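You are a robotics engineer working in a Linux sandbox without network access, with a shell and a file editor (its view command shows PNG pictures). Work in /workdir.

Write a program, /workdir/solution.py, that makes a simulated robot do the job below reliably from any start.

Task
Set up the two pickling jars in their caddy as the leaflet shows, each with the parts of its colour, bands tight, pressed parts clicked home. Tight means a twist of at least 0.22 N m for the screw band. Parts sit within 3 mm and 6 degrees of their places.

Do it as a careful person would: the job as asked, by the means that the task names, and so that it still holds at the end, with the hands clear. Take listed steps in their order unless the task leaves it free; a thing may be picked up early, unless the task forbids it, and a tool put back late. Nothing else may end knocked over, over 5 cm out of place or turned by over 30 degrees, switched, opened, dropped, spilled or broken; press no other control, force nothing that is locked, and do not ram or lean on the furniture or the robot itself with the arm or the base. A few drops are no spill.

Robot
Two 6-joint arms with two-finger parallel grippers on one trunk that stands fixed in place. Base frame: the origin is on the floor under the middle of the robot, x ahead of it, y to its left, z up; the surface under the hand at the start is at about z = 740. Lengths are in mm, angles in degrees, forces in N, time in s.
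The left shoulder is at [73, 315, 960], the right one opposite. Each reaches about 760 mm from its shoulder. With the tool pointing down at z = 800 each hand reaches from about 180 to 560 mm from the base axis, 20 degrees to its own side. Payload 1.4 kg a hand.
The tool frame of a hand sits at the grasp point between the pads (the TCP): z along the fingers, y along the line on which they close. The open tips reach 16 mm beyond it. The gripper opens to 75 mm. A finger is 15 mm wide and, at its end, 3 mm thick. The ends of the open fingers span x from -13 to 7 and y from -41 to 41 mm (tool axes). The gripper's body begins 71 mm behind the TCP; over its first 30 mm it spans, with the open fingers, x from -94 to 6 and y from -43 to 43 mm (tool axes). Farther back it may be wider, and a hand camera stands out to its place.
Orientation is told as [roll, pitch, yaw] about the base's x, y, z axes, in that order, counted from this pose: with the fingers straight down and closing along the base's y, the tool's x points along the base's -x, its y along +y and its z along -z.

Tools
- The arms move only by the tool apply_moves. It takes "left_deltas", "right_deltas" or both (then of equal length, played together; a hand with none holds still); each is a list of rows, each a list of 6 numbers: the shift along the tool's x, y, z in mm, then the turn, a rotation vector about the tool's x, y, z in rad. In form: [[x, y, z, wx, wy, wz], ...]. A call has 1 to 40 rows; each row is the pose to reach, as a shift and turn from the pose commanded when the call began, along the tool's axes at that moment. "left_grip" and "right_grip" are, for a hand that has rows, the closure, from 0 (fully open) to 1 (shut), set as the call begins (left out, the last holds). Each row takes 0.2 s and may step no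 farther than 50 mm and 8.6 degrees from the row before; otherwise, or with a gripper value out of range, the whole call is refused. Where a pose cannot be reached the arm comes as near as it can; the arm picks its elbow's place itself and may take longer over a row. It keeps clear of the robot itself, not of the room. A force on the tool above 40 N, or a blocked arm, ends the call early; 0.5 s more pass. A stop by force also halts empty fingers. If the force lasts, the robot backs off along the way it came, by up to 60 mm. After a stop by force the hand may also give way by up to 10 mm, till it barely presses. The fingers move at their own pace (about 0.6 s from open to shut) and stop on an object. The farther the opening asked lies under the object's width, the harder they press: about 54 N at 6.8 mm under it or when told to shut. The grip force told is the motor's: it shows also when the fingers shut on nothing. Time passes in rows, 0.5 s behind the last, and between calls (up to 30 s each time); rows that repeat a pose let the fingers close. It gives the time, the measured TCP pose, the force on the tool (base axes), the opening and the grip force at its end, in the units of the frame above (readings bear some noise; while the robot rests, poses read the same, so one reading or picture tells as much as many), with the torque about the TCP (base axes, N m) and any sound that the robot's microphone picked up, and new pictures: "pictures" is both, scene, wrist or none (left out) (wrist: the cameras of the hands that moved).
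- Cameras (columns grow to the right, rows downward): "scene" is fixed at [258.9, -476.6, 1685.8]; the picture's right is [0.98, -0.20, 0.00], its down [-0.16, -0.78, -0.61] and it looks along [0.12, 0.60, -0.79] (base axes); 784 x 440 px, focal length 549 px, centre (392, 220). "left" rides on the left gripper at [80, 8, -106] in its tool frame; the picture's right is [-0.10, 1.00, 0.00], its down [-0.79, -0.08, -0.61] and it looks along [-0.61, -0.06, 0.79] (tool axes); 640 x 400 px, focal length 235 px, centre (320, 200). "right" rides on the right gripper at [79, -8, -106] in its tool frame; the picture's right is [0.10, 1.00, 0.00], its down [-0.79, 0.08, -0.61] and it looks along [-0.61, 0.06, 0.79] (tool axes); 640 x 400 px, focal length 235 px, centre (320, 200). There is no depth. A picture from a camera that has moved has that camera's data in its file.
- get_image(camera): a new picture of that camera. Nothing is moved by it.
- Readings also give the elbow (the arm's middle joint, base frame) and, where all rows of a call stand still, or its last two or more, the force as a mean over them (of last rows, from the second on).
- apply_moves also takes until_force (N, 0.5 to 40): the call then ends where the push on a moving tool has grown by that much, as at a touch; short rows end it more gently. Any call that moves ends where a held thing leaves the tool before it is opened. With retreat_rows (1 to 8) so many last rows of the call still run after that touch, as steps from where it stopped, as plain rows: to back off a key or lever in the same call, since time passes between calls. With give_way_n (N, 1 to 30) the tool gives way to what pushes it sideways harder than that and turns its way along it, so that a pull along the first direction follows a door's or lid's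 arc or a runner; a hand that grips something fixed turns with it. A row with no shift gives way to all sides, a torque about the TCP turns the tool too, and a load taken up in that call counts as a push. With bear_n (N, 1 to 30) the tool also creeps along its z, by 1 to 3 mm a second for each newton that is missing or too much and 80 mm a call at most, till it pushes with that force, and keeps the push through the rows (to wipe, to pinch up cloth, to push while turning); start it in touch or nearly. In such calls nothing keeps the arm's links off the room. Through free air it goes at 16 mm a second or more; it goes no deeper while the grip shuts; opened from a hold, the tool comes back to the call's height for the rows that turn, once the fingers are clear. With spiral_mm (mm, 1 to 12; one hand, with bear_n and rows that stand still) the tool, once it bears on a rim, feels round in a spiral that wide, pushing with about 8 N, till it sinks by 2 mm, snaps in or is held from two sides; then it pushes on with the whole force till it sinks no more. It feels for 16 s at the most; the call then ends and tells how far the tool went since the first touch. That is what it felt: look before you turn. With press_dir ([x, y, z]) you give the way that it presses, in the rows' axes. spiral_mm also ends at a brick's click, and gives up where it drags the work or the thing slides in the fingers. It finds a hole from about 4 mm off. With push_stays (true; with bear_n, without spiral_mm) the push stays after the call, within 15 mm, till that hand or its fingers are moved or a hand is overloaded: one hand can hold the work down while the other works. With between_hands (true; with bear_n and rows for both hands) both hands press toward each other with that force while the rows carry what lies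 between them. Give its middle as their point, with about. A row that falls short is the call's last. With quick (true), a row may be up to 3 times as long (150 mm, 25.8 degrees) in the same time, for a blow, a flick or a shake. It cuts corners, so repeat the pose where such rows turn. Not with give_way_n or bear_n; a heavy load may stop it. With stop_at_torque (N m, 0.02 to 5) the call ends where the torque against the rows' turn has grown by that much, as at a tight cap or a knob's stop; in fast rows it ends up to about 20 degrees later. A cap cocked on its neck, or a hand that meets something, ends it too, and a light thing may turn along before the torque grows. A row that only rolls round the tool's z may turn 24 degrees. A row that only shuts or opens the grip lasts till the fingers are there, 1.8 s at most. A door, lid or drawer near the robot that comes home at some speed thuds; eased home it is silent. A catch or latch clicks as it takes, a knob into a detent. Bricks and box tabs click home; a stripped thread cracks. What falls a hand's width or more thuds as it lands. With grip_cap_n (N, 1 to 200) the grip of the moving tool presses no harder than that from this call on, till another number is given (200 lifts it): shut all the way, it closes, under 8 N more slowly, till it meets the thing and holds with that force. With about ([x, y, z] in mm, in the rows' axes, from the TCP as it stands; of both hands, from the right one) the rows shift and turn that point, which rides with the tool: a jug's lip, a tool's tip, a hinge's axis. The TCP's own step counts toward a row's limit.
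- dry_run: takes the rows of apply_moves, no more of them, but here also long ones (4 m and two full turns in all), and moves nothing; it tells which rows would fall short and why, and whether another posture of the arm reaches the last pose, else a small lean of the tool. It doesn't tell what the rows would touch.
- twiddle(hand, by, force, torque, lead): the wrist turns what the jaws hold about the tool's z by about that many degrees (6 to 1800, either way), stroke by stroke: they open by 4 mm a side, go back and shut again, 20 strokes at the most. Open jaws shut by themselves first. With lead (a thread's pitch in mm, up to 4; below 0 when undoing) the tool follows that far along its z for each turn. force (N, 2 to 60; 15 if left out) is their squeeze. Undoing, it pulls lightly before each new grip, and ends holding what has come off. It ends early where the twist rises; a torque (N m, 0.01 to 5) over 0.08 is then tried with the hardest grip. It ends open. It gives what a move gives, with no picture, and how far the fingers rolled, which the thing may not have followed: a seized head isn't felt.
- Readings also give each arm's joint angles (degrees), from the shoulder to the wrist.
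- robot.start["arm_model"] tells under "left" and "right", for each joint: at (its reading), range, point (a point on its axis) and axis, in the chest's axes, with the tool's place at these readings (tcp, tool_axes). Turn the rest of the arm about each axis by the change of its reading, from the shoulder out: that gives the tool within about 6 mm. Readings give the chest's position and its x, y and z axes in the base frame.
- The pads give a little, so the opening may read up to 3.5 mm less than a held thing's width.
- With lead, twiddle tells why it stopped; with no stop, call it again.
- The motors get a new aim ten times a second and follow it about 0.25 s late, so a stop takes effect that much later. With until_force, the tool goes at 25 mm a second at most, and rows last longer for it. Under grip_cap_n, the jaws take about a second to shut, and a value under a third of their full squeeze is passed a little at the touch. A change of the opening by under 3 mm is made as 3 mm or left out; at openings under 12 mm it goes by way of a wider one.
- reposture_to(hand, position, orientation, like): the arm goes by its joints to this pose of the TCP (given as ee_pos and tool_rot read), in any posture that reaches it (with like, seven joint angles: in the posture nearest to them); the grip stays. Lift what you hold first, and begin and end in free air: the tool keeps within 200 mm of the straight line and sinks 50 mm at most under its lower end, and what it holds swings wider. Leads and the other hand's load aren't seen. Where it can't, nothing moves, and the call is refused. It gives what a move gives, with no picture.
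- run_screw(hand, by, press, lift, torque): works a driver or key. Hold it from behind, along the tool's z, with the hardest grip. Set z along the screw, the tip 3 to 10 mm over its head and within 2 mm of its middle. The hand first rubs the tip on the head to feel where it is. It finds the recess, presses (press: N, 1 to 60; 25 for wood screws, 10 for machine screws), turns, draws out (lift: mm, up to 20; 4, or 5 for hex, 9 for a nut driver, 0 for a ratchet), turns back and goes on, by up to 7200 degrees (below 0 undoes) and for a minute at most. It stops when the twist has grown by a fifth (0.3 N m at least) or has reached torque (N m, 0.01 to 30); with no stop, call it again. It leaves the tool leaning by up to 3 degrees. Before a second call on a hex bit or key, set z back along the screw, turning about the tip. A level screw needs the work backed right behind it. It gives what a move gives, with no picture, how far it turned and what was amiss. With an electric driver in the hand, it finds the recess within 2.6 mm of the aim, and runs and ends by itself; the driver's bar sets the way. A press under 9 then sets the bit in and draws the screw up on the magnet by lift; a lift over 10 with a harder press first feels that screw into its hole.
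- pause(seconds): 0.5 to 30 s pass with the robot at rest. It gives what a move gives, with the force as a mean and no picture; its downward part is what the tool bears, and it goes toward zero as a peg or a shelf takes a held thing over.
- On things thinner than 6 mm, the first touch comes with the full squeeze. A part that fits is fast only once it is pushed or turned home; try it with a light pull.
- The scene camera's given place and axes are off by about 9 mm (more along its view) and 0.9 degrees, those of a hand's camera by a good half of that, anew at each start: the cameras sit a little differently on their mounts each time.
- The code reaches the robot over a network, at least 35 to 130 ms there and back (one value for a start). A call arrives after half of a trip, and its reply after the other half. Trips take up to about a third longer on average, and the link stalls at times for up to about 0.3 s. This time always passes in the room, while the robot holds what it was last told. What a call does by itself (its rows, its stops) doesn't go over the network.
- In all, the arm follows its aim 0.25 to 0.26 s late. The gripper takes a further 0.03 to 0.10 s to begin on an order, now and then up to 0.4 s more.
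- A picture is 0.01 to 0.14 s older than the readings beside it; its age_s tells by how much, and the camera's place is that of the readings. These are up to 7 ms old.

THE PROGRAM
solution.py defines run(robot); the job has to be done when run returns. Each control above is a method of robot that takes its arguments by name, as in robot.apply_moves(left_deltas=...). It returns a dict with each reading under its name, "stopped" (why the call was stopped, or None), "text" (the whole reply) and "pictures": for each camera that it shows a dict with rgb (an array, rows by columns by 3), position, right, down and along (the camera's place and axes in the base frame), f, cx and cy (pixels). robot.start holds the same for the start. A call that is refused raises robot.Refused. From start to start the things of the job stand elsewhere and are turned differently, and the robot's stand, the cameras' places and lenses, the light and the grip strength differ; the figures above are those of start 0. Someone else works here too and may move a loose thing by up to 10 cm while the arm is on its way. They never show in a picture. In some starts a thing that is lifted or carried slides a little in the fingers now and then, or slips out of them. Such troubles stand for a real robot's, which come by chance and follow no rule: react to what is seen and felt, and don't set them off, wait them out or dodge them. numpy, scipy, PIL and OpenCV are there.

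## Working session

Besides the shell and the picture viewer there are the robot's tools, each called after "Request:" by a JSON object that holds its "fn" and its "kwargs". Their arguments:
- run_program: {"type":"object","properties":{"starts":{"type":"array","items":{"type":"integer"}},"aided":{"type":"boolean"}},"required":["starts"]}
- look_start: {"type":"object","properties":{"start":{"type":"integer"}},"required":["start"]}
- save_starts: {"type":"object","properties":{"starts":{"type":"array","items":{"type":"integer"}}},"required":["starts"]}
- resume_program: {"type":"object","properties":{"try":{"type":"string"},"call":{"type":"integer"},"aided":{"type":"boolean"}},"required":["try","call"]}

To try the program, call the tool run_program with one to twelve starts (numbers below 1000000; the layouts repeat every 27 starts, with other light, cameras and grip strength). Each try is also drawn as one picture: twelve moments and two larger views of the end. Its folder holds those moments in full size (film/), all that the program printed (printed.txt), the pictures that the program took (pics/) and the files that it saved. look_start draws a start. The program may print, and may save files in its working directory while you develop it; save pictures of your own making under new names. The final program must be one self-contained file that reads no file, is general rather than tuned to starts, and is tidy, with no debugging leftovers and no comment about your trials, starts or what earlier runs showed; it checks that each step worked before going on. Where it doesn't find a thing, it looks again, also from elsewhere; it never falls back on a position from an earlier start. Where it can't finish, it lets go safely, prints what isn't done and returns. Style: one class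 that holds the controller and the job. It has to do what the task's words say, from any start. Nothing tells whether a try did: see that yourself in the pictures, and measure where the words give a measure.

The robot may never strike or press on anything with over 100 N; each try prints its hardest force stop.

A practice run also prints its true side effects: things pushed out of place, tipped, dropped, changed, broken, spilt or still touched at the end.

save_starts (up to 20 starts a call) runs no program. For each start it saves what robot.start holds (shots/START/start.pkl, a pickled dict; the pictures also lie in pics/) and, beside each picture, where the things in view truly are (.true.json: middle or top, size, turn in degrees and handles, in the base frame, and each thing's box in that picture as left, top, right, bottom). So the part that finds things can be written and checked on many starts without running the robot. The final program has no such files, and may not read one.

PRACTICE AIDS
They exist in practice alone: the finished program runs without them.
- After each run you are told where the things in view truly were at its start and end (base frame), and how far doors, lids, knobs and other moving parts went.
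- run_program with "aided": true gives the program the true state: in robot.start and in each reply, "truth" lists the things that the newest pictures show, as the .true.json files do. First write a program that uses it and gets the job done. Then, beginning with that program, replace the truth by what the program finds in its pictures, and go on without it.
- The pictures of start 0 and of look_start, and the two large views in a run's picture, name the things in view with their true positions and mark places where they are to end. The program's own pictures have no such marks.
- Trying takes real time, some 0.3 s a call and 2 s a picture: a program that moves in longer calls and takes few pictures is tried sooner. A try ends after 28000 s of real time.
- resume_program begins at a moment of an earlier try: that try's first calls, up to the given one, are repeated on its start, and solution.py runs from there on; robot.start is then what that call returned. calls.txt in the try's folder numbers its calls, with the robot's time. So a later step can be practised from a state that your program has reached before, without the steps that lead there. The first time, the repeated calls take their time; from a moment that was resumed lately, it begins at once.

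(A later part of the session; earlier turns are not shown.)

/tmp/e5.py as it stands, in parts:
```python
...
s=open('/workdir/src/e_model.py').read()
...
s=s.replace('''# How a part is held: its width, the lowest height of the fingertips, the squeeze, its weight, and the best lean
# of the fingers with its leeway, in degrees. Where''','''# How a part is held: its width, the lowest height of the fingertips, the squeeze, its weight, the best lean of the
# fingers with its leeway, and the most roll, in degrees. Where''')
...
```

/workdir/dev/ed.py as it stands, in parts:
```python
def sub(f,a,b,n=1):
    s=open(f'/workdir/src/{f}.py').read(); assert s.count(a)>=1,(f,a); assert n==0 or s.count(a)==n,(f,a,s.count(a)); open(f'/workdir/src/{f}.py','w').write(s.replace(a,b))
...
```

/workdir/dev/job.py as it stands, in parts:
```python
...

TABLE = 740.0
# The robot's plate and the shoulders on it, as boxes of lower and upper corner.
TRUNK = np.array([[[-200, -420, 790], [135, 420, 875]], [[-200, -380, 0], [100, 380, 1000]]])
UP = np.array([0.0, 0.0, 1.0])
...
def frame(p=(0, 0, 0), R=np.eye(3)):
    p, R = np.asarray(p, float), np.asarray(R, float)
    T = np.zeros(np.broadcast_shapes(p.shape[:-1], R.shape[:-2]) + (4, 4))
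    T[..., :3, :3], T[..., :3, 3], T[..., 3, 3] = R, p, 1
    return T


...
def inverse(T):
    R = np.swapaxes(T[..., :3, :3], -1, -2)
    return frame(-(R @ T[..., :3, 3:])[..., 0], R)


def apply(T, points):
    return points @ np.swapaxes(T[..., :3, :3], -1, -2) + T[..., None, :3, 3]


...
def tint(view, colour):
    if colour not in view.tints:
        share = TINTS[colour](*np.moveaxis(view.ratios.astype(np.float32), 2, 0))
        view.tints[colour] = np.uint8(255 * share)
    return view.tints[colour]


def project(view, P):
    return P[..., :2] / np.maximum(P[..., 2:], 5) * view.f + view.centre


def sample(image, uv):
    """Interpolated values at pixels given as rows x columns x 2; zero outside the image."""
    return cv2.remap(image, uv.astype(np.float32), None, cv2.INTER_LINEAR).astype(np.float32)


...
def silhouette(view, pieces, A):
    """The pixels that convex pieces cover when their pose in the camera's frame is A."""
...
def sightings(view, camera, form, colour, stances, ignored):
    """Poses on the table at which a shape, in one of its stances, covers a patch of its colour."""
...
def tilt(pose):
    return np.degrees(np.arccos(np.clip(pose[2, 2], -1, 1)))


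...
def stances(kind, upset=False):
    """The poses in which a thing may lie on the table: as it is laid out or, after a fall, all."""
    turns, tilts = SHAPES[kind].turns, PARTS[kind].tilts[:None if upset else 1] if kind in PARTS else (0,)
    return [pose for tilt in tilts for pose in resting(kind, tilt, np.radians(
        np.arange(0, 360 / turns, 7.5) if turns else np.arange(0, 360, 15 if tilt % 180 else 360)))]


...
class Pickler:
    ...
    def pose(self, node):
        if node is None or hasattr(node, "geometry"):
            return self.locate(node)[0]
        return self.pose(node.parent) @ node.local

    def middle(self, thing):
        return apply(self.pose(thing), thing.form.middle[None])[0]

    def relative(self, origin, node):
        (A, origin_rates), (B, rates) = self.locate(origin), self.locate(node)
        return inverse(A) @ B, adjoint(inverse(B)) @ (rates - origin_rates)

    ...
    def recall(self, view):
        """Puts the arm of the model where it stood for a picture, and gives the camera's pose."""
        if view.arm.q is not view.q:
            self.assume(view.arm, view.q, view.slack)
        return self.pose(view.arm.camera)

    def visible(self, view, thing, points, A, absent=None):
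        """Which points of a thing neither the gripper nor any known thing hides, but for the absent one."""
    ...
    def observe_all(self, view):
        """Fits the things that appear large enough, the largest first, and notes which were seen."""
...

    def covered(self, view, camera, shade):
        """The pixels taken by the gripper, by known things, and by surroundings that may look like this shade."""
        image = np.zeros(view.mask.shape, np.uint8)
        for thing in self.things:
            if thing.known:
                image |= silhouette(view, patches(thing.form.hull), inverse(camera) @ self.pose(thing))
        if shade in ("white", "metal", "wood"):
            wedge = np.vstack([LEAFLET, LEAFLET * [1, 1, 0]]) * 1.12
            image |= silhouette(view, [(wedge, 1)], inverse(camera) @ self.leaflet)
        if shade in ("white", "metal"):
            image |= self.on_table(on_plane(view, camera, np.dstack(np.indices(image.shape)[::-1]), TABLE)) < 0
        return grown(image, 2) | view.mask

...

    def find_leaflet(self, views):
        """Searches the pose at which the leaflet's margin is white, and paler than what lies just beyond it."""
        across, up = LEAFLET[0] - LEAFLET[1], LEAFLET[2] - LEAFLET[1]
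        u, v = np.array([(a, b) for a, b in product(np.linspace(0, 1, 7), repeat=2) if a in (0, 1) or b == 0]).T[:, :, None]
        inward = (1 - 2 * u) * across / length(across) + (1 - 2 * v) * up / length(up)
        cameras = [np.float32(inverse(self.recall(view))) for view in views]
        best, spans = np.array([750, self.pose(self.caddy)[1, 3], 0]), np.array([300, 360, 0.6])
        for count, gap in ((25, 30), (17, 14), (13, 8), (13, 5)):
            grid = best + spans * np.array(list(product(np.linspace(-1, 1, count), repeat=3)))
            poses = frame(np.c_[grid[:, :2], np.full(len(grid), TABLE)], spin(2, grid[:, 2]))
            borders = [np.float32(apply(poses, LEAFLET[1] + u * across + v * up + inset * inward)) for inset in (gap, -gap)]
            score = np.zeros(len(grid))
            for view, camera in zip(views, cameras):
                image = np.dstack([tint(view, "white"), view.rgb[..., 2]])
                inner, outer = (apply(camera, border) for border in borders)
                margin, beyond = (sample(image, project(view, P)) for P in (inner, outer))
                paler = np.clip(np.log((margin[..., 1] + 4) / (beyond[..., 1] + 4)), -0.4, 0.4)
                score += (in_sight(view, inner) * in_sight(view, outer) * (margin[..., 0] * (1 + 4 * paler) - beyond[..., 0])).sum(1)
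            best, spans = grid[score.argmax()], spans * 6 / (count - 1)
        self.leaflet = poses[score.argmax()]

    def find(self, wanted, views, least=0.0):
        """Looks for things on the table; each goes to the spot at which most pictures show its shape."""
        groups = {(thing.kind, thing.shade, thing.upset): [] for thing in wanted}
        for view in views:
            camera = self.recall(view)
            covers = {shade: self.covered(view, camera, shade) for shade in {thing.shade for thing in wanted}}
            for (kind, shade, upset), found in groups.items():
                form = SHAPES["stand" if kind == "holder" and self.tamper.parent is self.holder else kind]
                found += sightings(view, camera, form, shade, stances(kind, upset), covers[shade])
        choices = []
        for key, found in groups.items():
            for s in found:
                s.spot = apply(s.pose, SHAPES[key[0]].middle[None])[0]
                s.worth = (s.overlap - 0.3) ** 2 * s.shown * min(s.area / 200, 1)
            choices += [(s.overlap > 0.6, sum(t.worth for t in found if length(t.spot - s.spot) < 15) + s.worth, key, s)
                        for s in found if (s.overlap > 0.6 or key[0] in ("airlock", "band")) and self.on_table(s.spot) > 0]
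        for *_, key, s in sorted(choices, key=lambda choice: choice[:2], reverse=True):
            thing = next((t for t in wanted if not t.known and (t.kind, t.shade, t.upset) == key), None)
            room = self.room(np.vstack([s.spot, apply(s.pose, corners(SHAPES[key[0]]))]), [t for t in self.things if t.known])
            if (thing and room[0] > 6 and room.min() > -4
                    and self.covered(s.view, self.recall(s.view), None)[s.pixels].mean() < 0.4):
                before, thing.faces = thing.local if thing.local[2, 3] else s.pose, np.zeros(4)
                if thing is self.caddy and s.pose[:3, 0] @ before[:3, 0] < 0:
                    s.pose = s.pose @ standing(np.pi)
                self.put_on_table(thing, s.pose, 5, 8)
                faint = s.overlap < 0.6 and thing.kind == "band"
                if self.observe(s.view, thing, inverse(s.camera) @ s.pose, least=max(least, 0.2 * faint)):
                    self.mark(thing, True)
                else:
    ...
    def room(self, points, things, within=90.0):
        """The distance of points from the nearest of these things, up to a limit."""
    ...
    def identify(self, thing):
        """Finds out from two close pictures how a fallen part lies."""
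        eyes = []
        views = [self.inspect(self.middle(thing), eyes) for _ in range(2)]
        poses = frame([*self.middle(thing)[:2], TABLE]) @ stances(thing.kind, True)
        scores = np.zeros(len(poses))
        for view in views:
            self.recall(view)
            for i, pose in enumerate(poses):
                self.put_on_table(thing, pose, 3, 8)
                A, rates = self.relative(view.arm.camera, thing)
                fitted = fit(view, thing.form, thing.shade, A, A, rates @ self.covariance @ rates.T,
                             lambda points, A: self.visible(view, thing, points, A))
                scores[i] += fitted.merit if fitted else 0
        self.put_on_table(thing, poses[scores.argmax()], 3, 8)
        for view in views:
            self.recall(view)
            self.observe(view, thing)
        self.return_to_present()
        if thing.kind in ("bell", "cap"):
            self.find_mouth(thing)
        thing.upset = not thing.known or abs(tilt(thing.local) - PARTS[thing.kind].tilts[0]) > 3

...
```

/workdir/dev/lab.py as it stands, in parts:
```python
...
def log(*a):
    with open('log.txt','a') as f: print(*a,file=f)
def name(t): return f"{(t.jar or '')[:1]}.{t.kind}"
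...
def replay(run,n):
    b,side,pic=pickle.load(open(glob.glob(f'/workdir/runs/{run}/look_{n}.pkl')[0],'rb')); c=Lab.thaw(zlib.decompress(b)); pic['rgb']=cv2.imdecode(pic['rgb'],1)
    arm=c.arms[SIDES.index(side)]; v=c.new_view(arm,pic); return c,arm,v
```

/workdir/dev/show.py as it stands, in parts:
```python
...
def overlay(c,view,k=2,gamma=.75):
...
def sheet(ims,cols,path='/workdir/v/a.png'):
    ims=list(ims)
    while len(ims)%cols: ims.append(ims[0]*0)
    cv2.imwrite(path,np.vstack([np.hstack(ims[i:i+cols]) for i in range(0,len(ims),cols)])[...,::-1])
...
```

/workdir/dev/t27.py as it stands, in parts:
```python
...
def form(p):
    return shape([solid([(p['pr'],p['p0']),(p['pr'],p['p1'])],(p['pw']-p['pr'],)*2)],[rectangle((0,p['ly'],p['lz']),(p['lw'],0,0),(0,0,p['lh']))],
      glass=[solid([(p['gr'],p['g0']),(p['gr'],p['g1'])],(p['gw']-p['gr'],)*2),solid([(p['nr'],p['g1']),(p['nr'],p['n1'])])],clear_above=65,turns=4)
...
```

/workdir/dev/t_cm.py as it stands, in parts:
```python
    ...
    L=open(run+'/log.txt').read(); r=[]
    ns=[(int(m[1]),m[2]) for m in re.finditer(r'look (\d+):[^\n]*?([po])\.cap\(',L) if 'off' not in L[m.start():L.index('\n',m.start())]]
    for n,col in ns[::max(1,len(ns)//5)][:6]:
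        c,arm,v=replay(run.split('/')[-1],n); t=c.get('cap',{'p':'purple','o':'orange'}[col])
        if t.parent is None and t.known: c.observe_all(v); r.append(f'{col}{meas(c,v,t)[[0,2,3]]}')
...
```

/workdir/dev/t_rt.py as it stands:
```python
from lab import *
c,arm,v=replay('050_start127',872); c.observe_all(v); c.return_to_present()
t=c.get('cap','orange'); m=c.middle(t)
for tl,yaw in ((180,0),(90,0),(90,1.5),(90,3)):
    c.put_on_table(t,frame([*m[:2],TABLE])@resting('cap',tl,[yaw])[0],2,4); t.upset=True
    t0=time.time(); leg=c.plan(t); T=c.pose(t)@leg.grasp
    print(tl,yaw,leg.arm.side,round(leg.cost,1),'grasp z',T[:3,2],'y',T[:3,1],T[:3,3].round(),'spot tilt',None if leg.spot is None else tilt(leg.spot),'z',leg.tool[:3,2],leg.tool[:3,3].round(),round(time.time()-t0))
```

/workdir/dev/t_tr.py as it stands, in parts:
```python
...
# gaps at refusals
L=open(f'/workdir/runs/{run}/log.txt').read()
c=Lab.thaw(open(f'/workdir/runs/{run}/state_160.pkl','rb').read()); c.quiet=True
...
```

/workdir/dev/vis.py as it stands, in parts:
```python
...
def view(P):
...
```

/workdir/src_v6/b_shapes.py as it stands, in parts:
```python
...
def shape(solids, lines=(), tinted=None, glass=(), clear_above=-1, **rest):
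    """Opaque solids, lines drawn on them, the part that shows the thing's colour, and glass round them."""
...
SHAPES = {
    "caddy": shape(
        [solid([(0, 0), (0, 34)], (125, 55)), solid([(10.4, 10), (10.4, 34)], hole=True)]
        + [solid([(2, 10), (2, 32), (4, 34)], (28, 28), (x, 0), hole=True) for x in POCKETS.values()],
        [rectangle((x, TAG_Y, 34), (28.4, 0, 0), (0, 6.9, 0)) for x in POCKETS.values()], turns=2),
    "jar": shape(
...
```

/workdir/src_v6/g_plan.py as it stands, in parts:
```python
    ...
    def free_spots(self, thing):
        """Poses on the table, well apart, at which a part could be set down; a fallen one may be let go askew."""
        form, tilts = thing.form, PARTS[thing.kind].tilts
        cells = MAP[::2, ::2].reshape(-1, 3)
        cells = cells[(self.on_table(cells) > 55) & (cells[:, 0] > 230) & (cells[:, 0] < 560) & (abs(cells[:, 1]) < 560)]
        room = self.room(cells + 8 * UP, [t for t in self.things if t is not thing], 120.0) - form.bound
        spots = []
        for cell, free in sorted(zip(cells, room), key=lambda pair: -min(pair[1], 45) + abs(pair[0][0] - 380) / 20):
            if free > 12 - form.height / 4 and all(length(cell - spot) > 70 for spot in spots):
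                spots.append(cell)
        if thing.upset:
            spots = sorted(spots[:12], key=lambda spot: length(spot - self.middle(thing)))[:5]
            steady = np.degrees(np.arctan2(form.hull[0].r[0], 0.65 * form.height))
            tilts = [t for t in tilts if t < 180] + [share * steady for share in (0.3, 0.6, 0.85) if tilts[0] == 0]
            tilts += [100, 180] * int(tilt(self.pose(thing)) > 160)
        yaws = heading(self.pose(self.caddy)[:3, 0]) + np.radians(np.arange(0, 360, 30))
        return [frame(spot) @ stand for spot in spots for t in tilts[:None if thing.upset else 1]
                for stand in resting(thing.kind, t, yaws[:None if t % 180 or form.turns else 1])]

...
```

```bash
cd /workdir/dev; python - <<'E'
from ed import *
sub('g_plan','tilts += [100, 180] * int(tilt(self.pose(thing)) > 160)','tilts += [100, 180][form.height < form.radius:] if tilt(self.pose(thing)) > 160 else []')
E
sed -i 's/form.height < form.radius:\]/int(form.height < form.radius):]/' ../src/g_plan.py; ../build.sh; sed -i 's/((180,0),(90,0),(90,1.5),(90,3))/((180,0),)/' t_rt.py; python t_rt.py; grep -n "left the tool" ../runs/050_start134/log.txt | cut -c1-100; n=$(grep -n "left the tool" ../runs/050_start134/log.txt | head -1 | cut -d: -f1); sed -n "$((n-12)),$((n+50))p" ../runs/050_start134/log.txt | grep -v "glide\|settle" | cut -c1-220; sed -n 75,264p ../src/c_vision.py
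```

```text
180 0 right 21.7 grasp z [ 0.68 -0.18 -0.71] y [0.26 0.97 0.  ] [ 413. -265.  758.] spot tilt 90.0 z [-0.31 -0.63 -0.71] [ 385. -370.  767.] 7
503:   [548] stopped in row 15 (right hand): the held thing left the tool; the commanded pose is now
504:MISHAP [548] o.grommet: stopped in row 15 (right hand): the held thing left the tool; the comman
   look 538: o.grommet(72,1.00,0.88)
   look 540: o.grommet(81,1.00,0.83)
  close_on [540-545]  F [-0.7  0.2  0.3] Mz -0.04 w 17.5
   look 547: o.grommet(65,0.76,0.59)
 plan o.grommet right cost 1.9 held -> seat [ 561. -270.  885.] yaw -4 lean -16 (0.0s)
   [548] stopped in row 15 (right hand): the held thing left the tool; the commanded pose is now the measured one
MISHAP [548] o.grommet: stopped in row 15 (right hand): the held thing left the tool; the commanded pose is now the measured one ['g', 'insert', 'travel', 'follow', 'send']
   look 555: o.lid(30,1.00,0.82) o.band(180,0.98,0.81) o.grommet!(67,0.71,0.35)
  leave [552-555]  F [ 0.2 -0.1  0.1] Mz -0.05 w 32.0
  recover [548-555]  F [ 0.2 -0.1  0.1] Mz -0.05 w 32.0
== o.grommet at call 555 t 960.7 real 77868
  inspect [ 562. -271.  867.]
   look 557: o.lid(32,1.00,0.82) o.grommet!(54,1.00,0.43)
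 plan o.grommet left cost inf [ 549. -275.  869.] yaw -4 lean -64 -> seat [ 555. -274.  881.] yaw 26 lean -61 (0.1s)
MISHAP [557] o.grommet: there is no way to take it there []
== o.grommet at call 557 t 965.8 real 77872
 plan o.grommet left cost inf [ 549. -275.  869.] yaw -4 lean -64 -> seat [ 555. -274.  881.] yaw 26 lean -61 (0.1s)
MISHAP [557] o.grommet: there is no way to take it there []
== end at call 558 t 974.6 real 77877
cpu 127.419366974
    """Which points, given in the camera's frame, lie in the picture and not behind the gripper."""
    uv = project(view, P)
    size = np.array(view.mask.shape[::-1])
    column, row = np.moveaxis(np.clip(uv, 0, size - 1).astype(int), -1, 0)
    return (P[..., 2] > 20) & ((uv > 4) & (uv < size - 5)).all(-1) & ~(view.mask[row, column] & masked)


def silhouette(view, pieces, A):
    """The pixels that convex pieces cover when their pose in the camera's frame is A."""
    image = np.zeros(view.mask.shape, np.uint8)
    for points, value in pieces:
        P = apply(A, points)
        if P[:, 2].max() > 20:
            uv = np.clip(project(view, P), -2000, 2000)
            outward = uv - uv.mean(0)
            hull = cv2.convexHull(np.int32(16 * uv - 8 * outward / (length(outward)[:, None] + 0.5)))
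            cv2.fillConvexPoly(image, hull, value, shift=4)
    return image


def grown(image, pixels):
    return cv2.dilate(np.uint8(image), np.ones((2 * pixels + 1,) * 2, np.uint8)) > 0


def gripper_mask(view, tool, opening):
    """The pixels that the gripper covers when its pose in the camera's frame is tool."""
    body = np.array(list(product((7, -94), (-45, 45), (-62, -100))) + list(product((-15,), (-35, 35), (-150,))))
    return grown(silhouette(view, finger_patches(opening) + [(body, 1)], tool), 3)


def pixel_rates(view, A, points, tangents):
    """Pixels and normals of outline points, and how far along the normals a step of the pose moves them."""
    P = apply(A, points)
    uv = project(view, P)
    along = project(view, P + 0.1 * tangents @ A[:3, :3].T) - uv
    normal = along[:, ::-1] * [1, -1] / (length(along)[:, None] + 1e-9)
    rate = np.c_[normal, -(normal * P[:, :2]).sum(1) / P[:, 2]] * view.f / P[:, 2:] @ A[:3, :3]
    return uv, normal, np.c_[rate, np.cross(points, rate)]


def colour_steps(share, uv, inward, reach):
    """Offsets along inward to where a colour begins, and how clearly it does."""
    offsets = np.arange(-reach, reach + 0.1, 0.5)
    profile = sample(share, uv[:, None] + np.arange(-reach - 3, reach + 3.1, 0.5)[:, None] * inward[:, None]) / 255
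    total = np.cumsum(profile, axis=1)
    rise = (total[:, 12:] - 2 * total[:, 6:-6] + total[:, :-12]) / 6
    best = (rise * np.exp(-0.5 * (offsets / reach) ** 2)).argmax(1)
    return offsets[best] + 0.25, ramp(rise[np.arange(len(best)), best], 0.15, 0.6)


def edge_steps(view, uv, normal, reach):
    """Offsets along normal to the nearest edge, and how clear it is."""
    offsets = np.arange(-reach - 1.5, reach + 1.6, 0.5)
    line = uv[:, None] + offsets[:, None] * normal[:, None]
    along = (normal[:, ::-1] * [1, -1])[:, None]
    profile = np.sqrt(sum(sample(view.rgb, line + k * along) for k in (-1, 0, 1)) / 3 + 2)
    slope = profile[:, 4:] + profile[:, 3:-1] - profile[:, 1:-3] - profile[:, :-4]
    grey = slope.mean(-1, keepdims=True)
    strength = np.sqrt(grey[..., 0] ** 2 + 4 * ((slope - grey) ** 2).mean(-1)) / 2
    before, here, after, offsets = strength[:, :-2], strength[:, 1:-1], strength[:, 2:], offsets[3:-3]
    score = ((here >= before) & (here >= after)) * np.minimum(here, 1.5) * np.exp(-0.5 * (offsets / (0.6 * reach)) ** 2)
    best = np.arange(len(uv)), score.argmax(1)
    fine = (before - after)[best] / np.minimum((before - 2 * here + after)[best], -1e-6) / 4
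    return offsets[best[1]] + np.clip(fine, -0.25, 0.25), (score[best] > 0) * ramp(here[best], 0.25, 0.85)


def on_edges(view, P, tangents):
    """How clearly each outline point, given in the camera's frame, lies on an edge of the picture."""
    if len(P) == 0:
        return np.zeros(0)
    offsets, clear = edge_steps(view, *pixel_rates(view, np.eye(4), P, tangents)[:2], 1.5)
    return clear * (abs(offsets) < 0.8)


def sides(view, pieces, A, points, tangents):
    """For outline points, the sign of the normal that leads into the silhouette; zero off its border."""
    uv, normal, _ = pixel_rates(view, A, points, tangents)
    cover = sample(255 * silhouette(view, pieces, A), uv[:, None] + [[1.5], [-1.5]] * normal[:, None])
    return np.round((cover[:, 0] - cover[:, 1]) / 255)


def edges(view, form, A):
    """Points and tangents of the edges that a shape may show; glass shows its silhouette alone."""
    eye = inverse(A)[:3, 3]
    spacing = 3.5 * length(eye - form.middle) / view.f
    points, tangents = outline(form.solids, form.lines, eye, spacing)
    if form.glass:
        more, along = outline(form.glass, [], eye, spacing)
        border = sides(view, patches(form.glass), A, more, along) != 0
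        return np.vstack([points, more[border]]), np.vstack([tangents, along[border]])
    return points, tangents


def fit(view, form, colour, A, expected, covariance, visible, coarse=True):
    """Fits a shape to the picture, from the pose A on and held toward the expected one.

    A coarse fit goes by the colour first, and is left out where the nearest edges would do as well.
    Gives the pose, the quadratic form of its fit there, the share of the outline that lies on
    edges and the share that has the right colour inside; None if too little of it is in sight.
    """
    points = np.vstack([piece for piece, _ in form.tinted])[::7]
    points = points[in_sight(view, apply(A, points), False)]
    if len(points) == 0:
        return None
    rates = pixel_rates(view, A, points, np.cross(points - form.middle, inverse(A)[:3, 3]) / 1e4)[2]
    reach = min(3 * np.sqrt((rates @ covariance * rates).sum(1).mean()), 16) * coarse
    if coarse and reach < 3:
        return None
    reaches = [round(r) for r in (reach, reach * 0.6, reach * 0.35, 3.0) if 3 <= r <= reach] + [2.0, 1.5, 1.5]
    for turn, reach in enumerate(reaches):
        if turn == 0 or reach == 2:
            points, tangents = edges(view, form, A)
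            seen = visible(points, A)
            if seen.sum() < 12:
                return None
            points, tangents = points[seen], tangents[seen]
            side = sides(view, form.tinted, A, points, tangents) * (points[:, 2] > form.clear_above)
        uv, normal, rates = pixel_rates(view, A, points, tangents)
        if reach > 2:
            offsets, clear = colour_steps(tint(view, colour), uv, side[:, None] * normal, reach)
            offsets = offsets * side
        else:
            offsets, clear = edge_steps(view, uv, normal, reach)
        done, step = pose_to_step(inverse(expected) @ A), np.zeros(6)
        for scale in (reach, reach / 2, reach / 3):
            weight = clear / (1 + ((offsets - rates @ step) / scale) ** 2) / (0.4 * reach) ** 2
            H, b = rates.T * weight @ rates, rates.T @ (weight * offsets)
            step = covariance @ np.linalg.solve(np.eye(6) + H @ covariance, b + H @ done) - done
        A = A @ step_to_pose(step)
    inner = (uv + 2 * side[:, None] * normal)[side != 0]
    coloured, bare = (sample(tint(view, c), inner[None]).mean() / 255 for c in (colour, "table")) if len(inner) > 5 else (1, 0)
    support = np.mean(clear * (abs(offsets - rates @ step) < 0.8))
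    damping = np.linalg.inv(np.eye(6) + H @ doubt(0.1 + length(A[:3, 3]) / 1200, 0.3 + 20 / form.bound))
    return Record(A=A, H=damping @ H, b=damping @ (b - H @ step), count=len(points), coloured=coloured,
                  support=support, merit=support - 0.35 - 0.6 * max(0.5 - max(coloured, 0.35 * (1 - bare)), 0))


def misfit(fitted, expected, covariance):
    """How unlikely a fit is, in squared spreads, for a pose that was expected with this covariance."""
    offset = pose_to_step(inverse(fitted.A) @ expected)
    pull = fitted.b - fitted.H @ offset
    cost = offset @ fitted.H @ offset - 2 * fitted.b @ offset
    return cost - pull @ covariance @ np.linalg.solve(np.eye(6) + fitted.H @ covariance, pull)


def on_plane(view, camera, uv, height):
    way = (uv - view.centre) / view.f @ camera[:3, :2].T + camera[:3, 2]
    return camera[:3, 3] + way * (height - camera[2, 3]) / np.minimum(way[..., 2:], -1e-3)


def sightings(view, camera, form, colour, stances, ignored):
    """Poses on the table at which a shape, in one of its stances, covers a patch of its colour."""
    patches = np.uint8((tint(view, colour) > 127) & ~ignored)
    count, labels, boxes, centres = cv2.connectedComponentsWithStats(patches)
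    found = []
    for label in range(1, count):
        left, top, width, height, area = boxes[label]
        height_of_middle = TABLE + apply(stances[0], form.middle[None])[0, 2]
        spot = on_plane(view, camera, centres[label], height_of_middle)
        size = 2 * form.bound * view.f / max(apply(inverse(camera), spot[None])[0, 2], 20)
        if area < 25 or length(spot - camera[:3, 3]) > 750 or not 0.3 * size < np.hypot(width, height) < 2.4 * size:
            continue
        corner = np.maximum([left, top] - np.int32(size / 2), 0)
        window = np.s_[corner[1]:top + height + int(size / 2), corner[0]:left + width + int(size / 2)]
        part = Record(f=view.f, centre=view.centre - corner, mask=ignored[window])
        patch, tried = labels[window] == label, []
        if tint(view, "ground")[window][grown(patch, 5) & ~grown(patch, 2)].mean() < 60:
            continue
        for stance in stances:
            place = spot * [1, 1, 0] + TABLE * UP
            for _ in range(3):
                pose = frame(place) @ stance
                whole = silhouette(part, form.tinted, inverse(camera) @ pose) > 0
                cover = whole & ~part.mask
                if not cover.any():
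                    break
                middle = np.argwhere(cover).mean(0)[::-1]
                place = place + spot - on_plane(part, camera, middle, height_of_middle)
            else:
                hit = (cover & patch).sum()
                overlap = hit / (cover.sum() + area - hit)
                framed = in_sight(view, apply(inverse(camera) @ pose, corners(form)), False)
                shown = cover.sum() / whole.sum() * framed.mean()
                tried.append(Record(view=view, camera=camera, pose=pose, overlap=overlap, shown=shown, area=area))
        best = max(tried, key=lambda t: t.overlap, default=None)
        if best and best.overlap > 0.3 and best.shown > 0.5:
            best.pixels = np.nonzero(labels == label)
            found.append(best)
    return found
```

```bash
cd /workdir/dev; python - <<'E'
from lab import *
ims=[]
for n in (555,557):
    c,arm,v=replay('050_start134',n); c.observe_all(v); ims.append(overlay(c,v,1.5 and 2)[::1,::1])
sheet([cv2.resize(i,None,fx=.75,fy=.75,interpolation=cv2.INTER_AREA) for i in ims],2)
E
```

```text
(no output)
```

View /workdir/v/a.png

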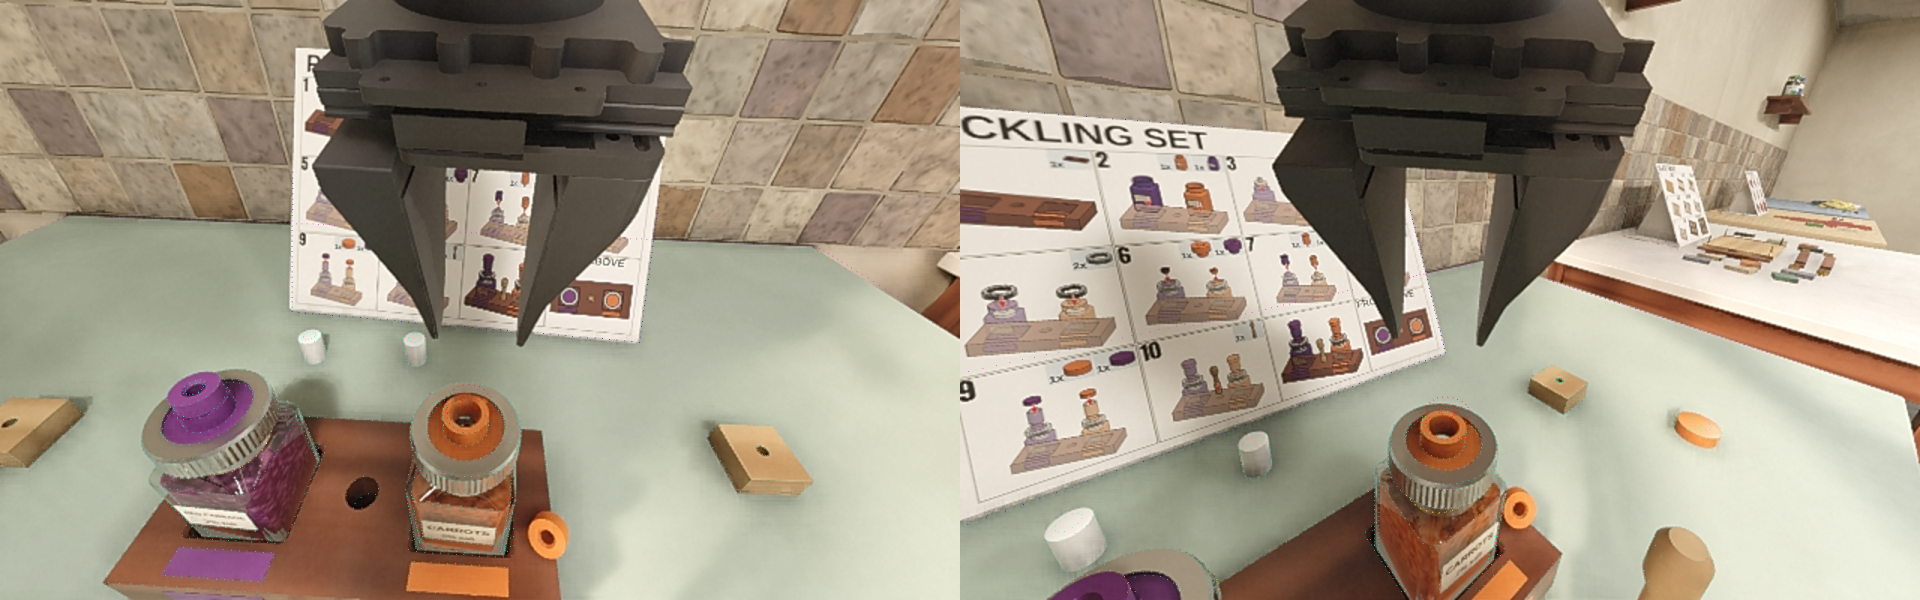

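```bash
cd /workdir/dev; python - <<'E'
from lab import *
ims=[]
for run,n in (('050_start134',557),('050_start127',888),('050_start125',None),('050_start131',None),('050_start136',None)):
    if n is None:
        import re
        L=open(f'/workdir/runs/{run}/log.txt').read(); n=int(re.findall(r'look (\d+):[^\n]*grommet[^\n]*off',L)[0])
    c,arm,v=replay(run,n)
    ims+=[v.rgb[::-1,::-1]]+[np.dstack([tint(v,'orange'),tint(v,'white'),tint(v,'purple')])[::-1,::-1], np.dstack([tint(v,'brown'),tint(v,'metal'),tint(v,'wood')])[::-1,::-1]]
    A=c.relative(arm.camera,c.caddy)[0]; P=np.array([[x,y,34] for x in (-25,25,-112,112) for y in (-30,30)]); ok=c.visible(v,c.caddy,P,A)
    print(run,sample(v.ratios.astype(np.float32),project(v,apply(A,P[ok]))[None])[0].round(2).tolist())
    for t in c.things:
        if t.kind in('lid','cap','grommet') and t.jar=='orange':
            S=(silhouette(v,t.form.tinted,c.relative(arm.camera,t)[0])>0)&~v.mask
            if S.sum()>30: print('   ',name(t),np.median(v.ratios[S],0))
sheet(ims,3)
E
```

```text
050_start134 [[0.6200000047683716, -0.18000000715255737, -1.0399999618530273], [0.7099999785423279, -0.3199999928474426, -1.0800000429153442]]
    o.lid [ 0.73 -0.53 -0.88]
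    o.grommet [ 0.68 -0.43 -0.76]
    o.cap [ 0.4  -0.43 -0.3 ]
050_start127 [[0.7200000286102295, -0.20000000298023224, -1.059999942779541], [0.6800000071525574, -0.25999999046325684, -0.49000000953674316], [0.6200000047683716, -0.23999999463558197, -0.4000000059604645], [0.6700000166893005, -0.2199999988079071, -0.6499999761581421], [0.5799999833106995, -0.15000000596046448, -0.30000001192092896], [0.5699999928474426, -0.15000000596046448, -0.38999998569488525]]
    o.lid [ 0.53 -0.23 -0.31]
    o.grommet [ 0.29 -0.1  -0.2 ]
    o.cap [ 0.98 -0.55 -1.15]
050_start125 [[0.7599999904632568, -0.20000000298023224, -0.8799999952316284], [0.7200000286102295, -0.20000000298023224, -0.6200000047683716], [0.6899999976158142, -0.12999999523162842, -0.5400000214576721], [0.7699999809265137, -0.23999999463558197, -0.9200000166893005]]
    o.lid [ 0.18 -0.02 -0.01]
050_start131 [[0.75, -0.23999999463558197, -0.9100000262260437], [0.699999988079071, -0.23999999463558197, -0.5099999904632568], [0.75, -0.23999999463558197, -0.8299999833106995], [0.699999988079071, -0.25999999046325684, -0.9800000190734863], [0.7099999785423279, -0.05999999865889549, -0.7400000095367432]]
    o.lid [ 0.78 -0.49 -0.52]
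    o.grommet [ 0.85 -0.65 -0.72]
    o.cap [ 0.78 -0.81 -0.31]
050_start136 [[0.7400000095367432, -0.27000001072883606, -0.8899999856948853], [0.7099999785423279, -0.25999999046325684, -0.5899999737739563], [0.6499999761581421, -0.23000000417232513, -0.5899999737739563], [0.699999988079071, -0.2199999988079071, -0.8500000238418579]]
    o.lid [ 0.17 -0.01 -0.09]
```

View /workdir/v/a.png

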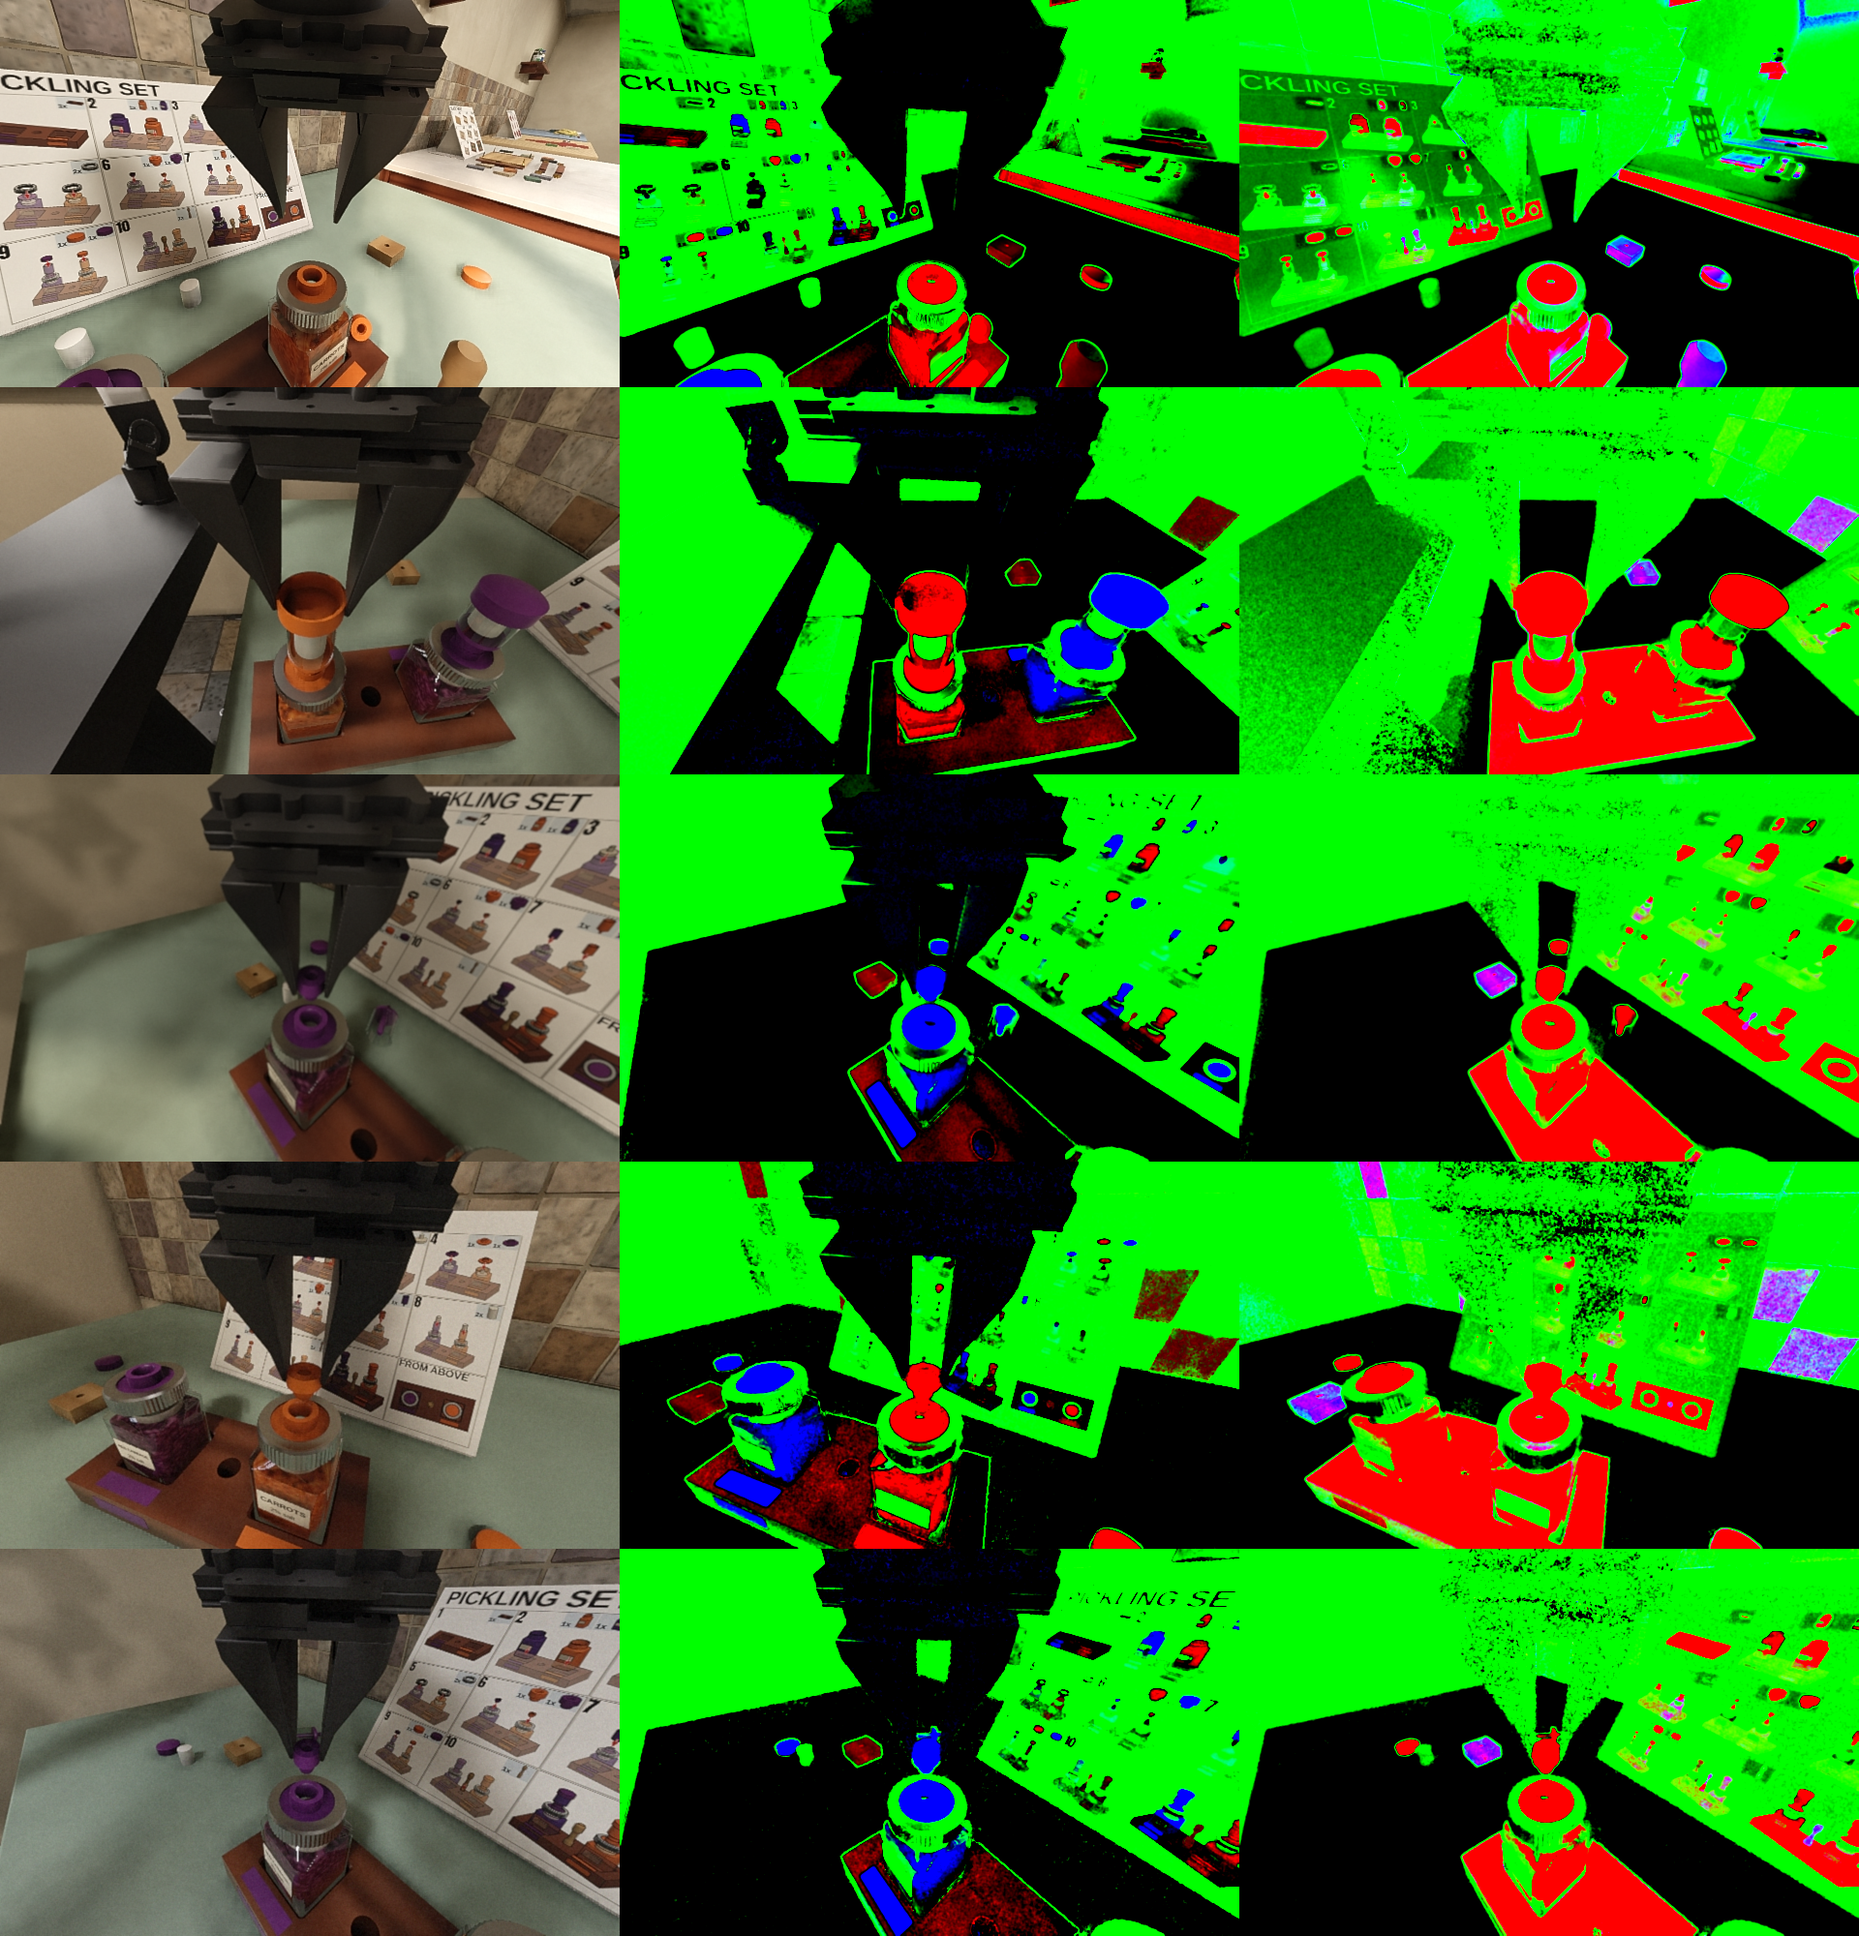

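```bash
cd /workdir/dev; grep -n "def distance" -A14 ../src/b_shapes.py; python - <<'E'
from ed import *
sub('a_head','TABLE = 740.0\n','TABLE, CADDY_TOP = 740.0, 774.0\n')
sub('c_vision','''def sightings(view, camera, form, colour, stances, ignored):
    """Poses on the table at which a shape, in one of its stances, covers a patch of its colour."""
    patches = np.uint8((tint(view, colour) > 127) & ~ignored)
''','''def sightings(view, camera, form, colour, stances, ignored, level=TABLE):
    """Poses on the table, or on the caddy's top, at which a shape, in one of its stances, covers a patch of its colour."""
    ground, least = ("ground", 127) if level == TABLE else ("brown", 220)
    patches = np.uint8((tint(view, colour) > least) & ~ignored)
''')
sub('c_vision','height_of_middle = TABLE + apply','height_of_middle = level + apply')
sub('c_vision','if tint(view, "ground")[window]','if tint(view, ground)[window]')
sub('c_vision','place = spot * [1, 1, 0] + TABLE * UP','place = spot * [1, 1, 0] + level * UP')
sub('e_model','''    def covered(self, view, camera, shade):
        """The pixels taken by the gripper, by known things, and by surroundings that may look like this shade."""
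        image = np.zeros(view.mask.shape, np.uint8)
        for thing in self.things:
            if thing.known:
                image |= silhouette(view, patches(thing.form.hull), inverse(camera) @ self.pose(thing))
''','''    def covered(self, view, camera, shade, level=TABLE):
        """The pixels taken by the gripper, by known things above a level, and by surroundings that may look like this shade."""
        image = np.zeros(view.mask.shape, np.uint8)
        for thing in self.things:
            if thing.known:
                tags = thing is self.caddy and level > TABLE
                pieces = [(line, 1) for line in thing.form.lines] if tags else patches(thing.form.hull)
                image |= silhouette(view, pieces, inverse(camera) @ self.pose(thing))
''')
sub('e_model','''    def find_leaflet(self, views):''','''    def level(self, point):
        """The height at which a loose part lies at this place: that of the caddy's top or that of the table."""
        return CADDY_TOP if self.room(np.array([[*point[:2], CADDY_TOP]]), [self.caddy])[0] < 1 else TABLE

    def find_leaflet(self, views):''')
sub('e_model','''        """Looks for things on the table; each goes to the spot at which most pictures show its shape."""''','''        """Looks for things on the table, fallen ones also on the caddy; each goes where most pictures show its shape."""''')
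sub('e_model','''                found += sightings(view, camera, form, shade, stances(kind, upset), covers[shade])
''','''                found += sightings(view, camera, form, shade, stances(kind, upset), covers[shade])
                if upset and self.caddy.known:
                    cover = self.covered(view, camera, shade, CADDY_TOP)
                    found += [s for s in sightings(view, camera, form, shade, stances(kind, upset), cover, CADDY_TOP)
                              if s.overlap > 0.5 and self.level(s.spot) == CADDY_TOP]
''')
sub('c_vision','''            best.pixels = np.nonzero(labels == label)
''','''            best.pixels, best.level, best.spot = np.nonzero(labels == label), level, apply(best.pose, form.middle[None])[0]
''')
sub('e_model','''                s.spot = apply(s.pose, SHAPES[key[0]].middle[None])[0]
''','')
sub('e_model','self.covered(s.view, self.recall(s.view), None)[s.pixels]','self.covered(s.view, self.recall(s.view), None, s.level)[s.pixels]')
sub('i_job','poses = frame([*self.middle(thing)[:2], TABLE]) @ stances(thing.kind, True)','poses = frame([*self.middle(thing)[:2], self.level(self.middle(thing))]) @ stances(thing.kind, True)')
E
grep -n '"stand"' ../src/*.py | cut -c1-220
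```

```text
103:def distance(form, P):
104-    """About how far points in a shape's frame lie from its hull; below zero inside."""
105-    result = np.inf
106-    for s in form.hull:
107-        out = radial(s, P)
108-        for r, low, high in zip(np.maximum(s.r[:-1], s.r[1:]), s.z[:-1], s.z[1:]):
109-            if high > low:
110-                x, y = out - r, np.maximum(low - P[..., 2], P[..., 2] - high)
111-                result = np.minimum(result, np.hypot(np.maximum(x, 0), np.maximum(y, 0)) + np.minimum(np.maximum(x, y), 0))
112-    return result
113-
114-
115-def outline(solids, lines, eye, spacing):
116-    """Points and tangents along lines, along the creases of solids and along their limbs as seen from eye."""
117-    points, tangents = [], []
../src/b_shapes.py:78:SHAPES["stand"] = shape(SHAPES["holder"].hull + [solid(np.c_[s.r, s.z + HOLDER_FLOOR]) for s in SHAPES["tamper"].hull],
../src/e_model.py:447:                form = SHAPES["stand" if kind == "holder" and self.tamper.parent is self.holder else kind]
```

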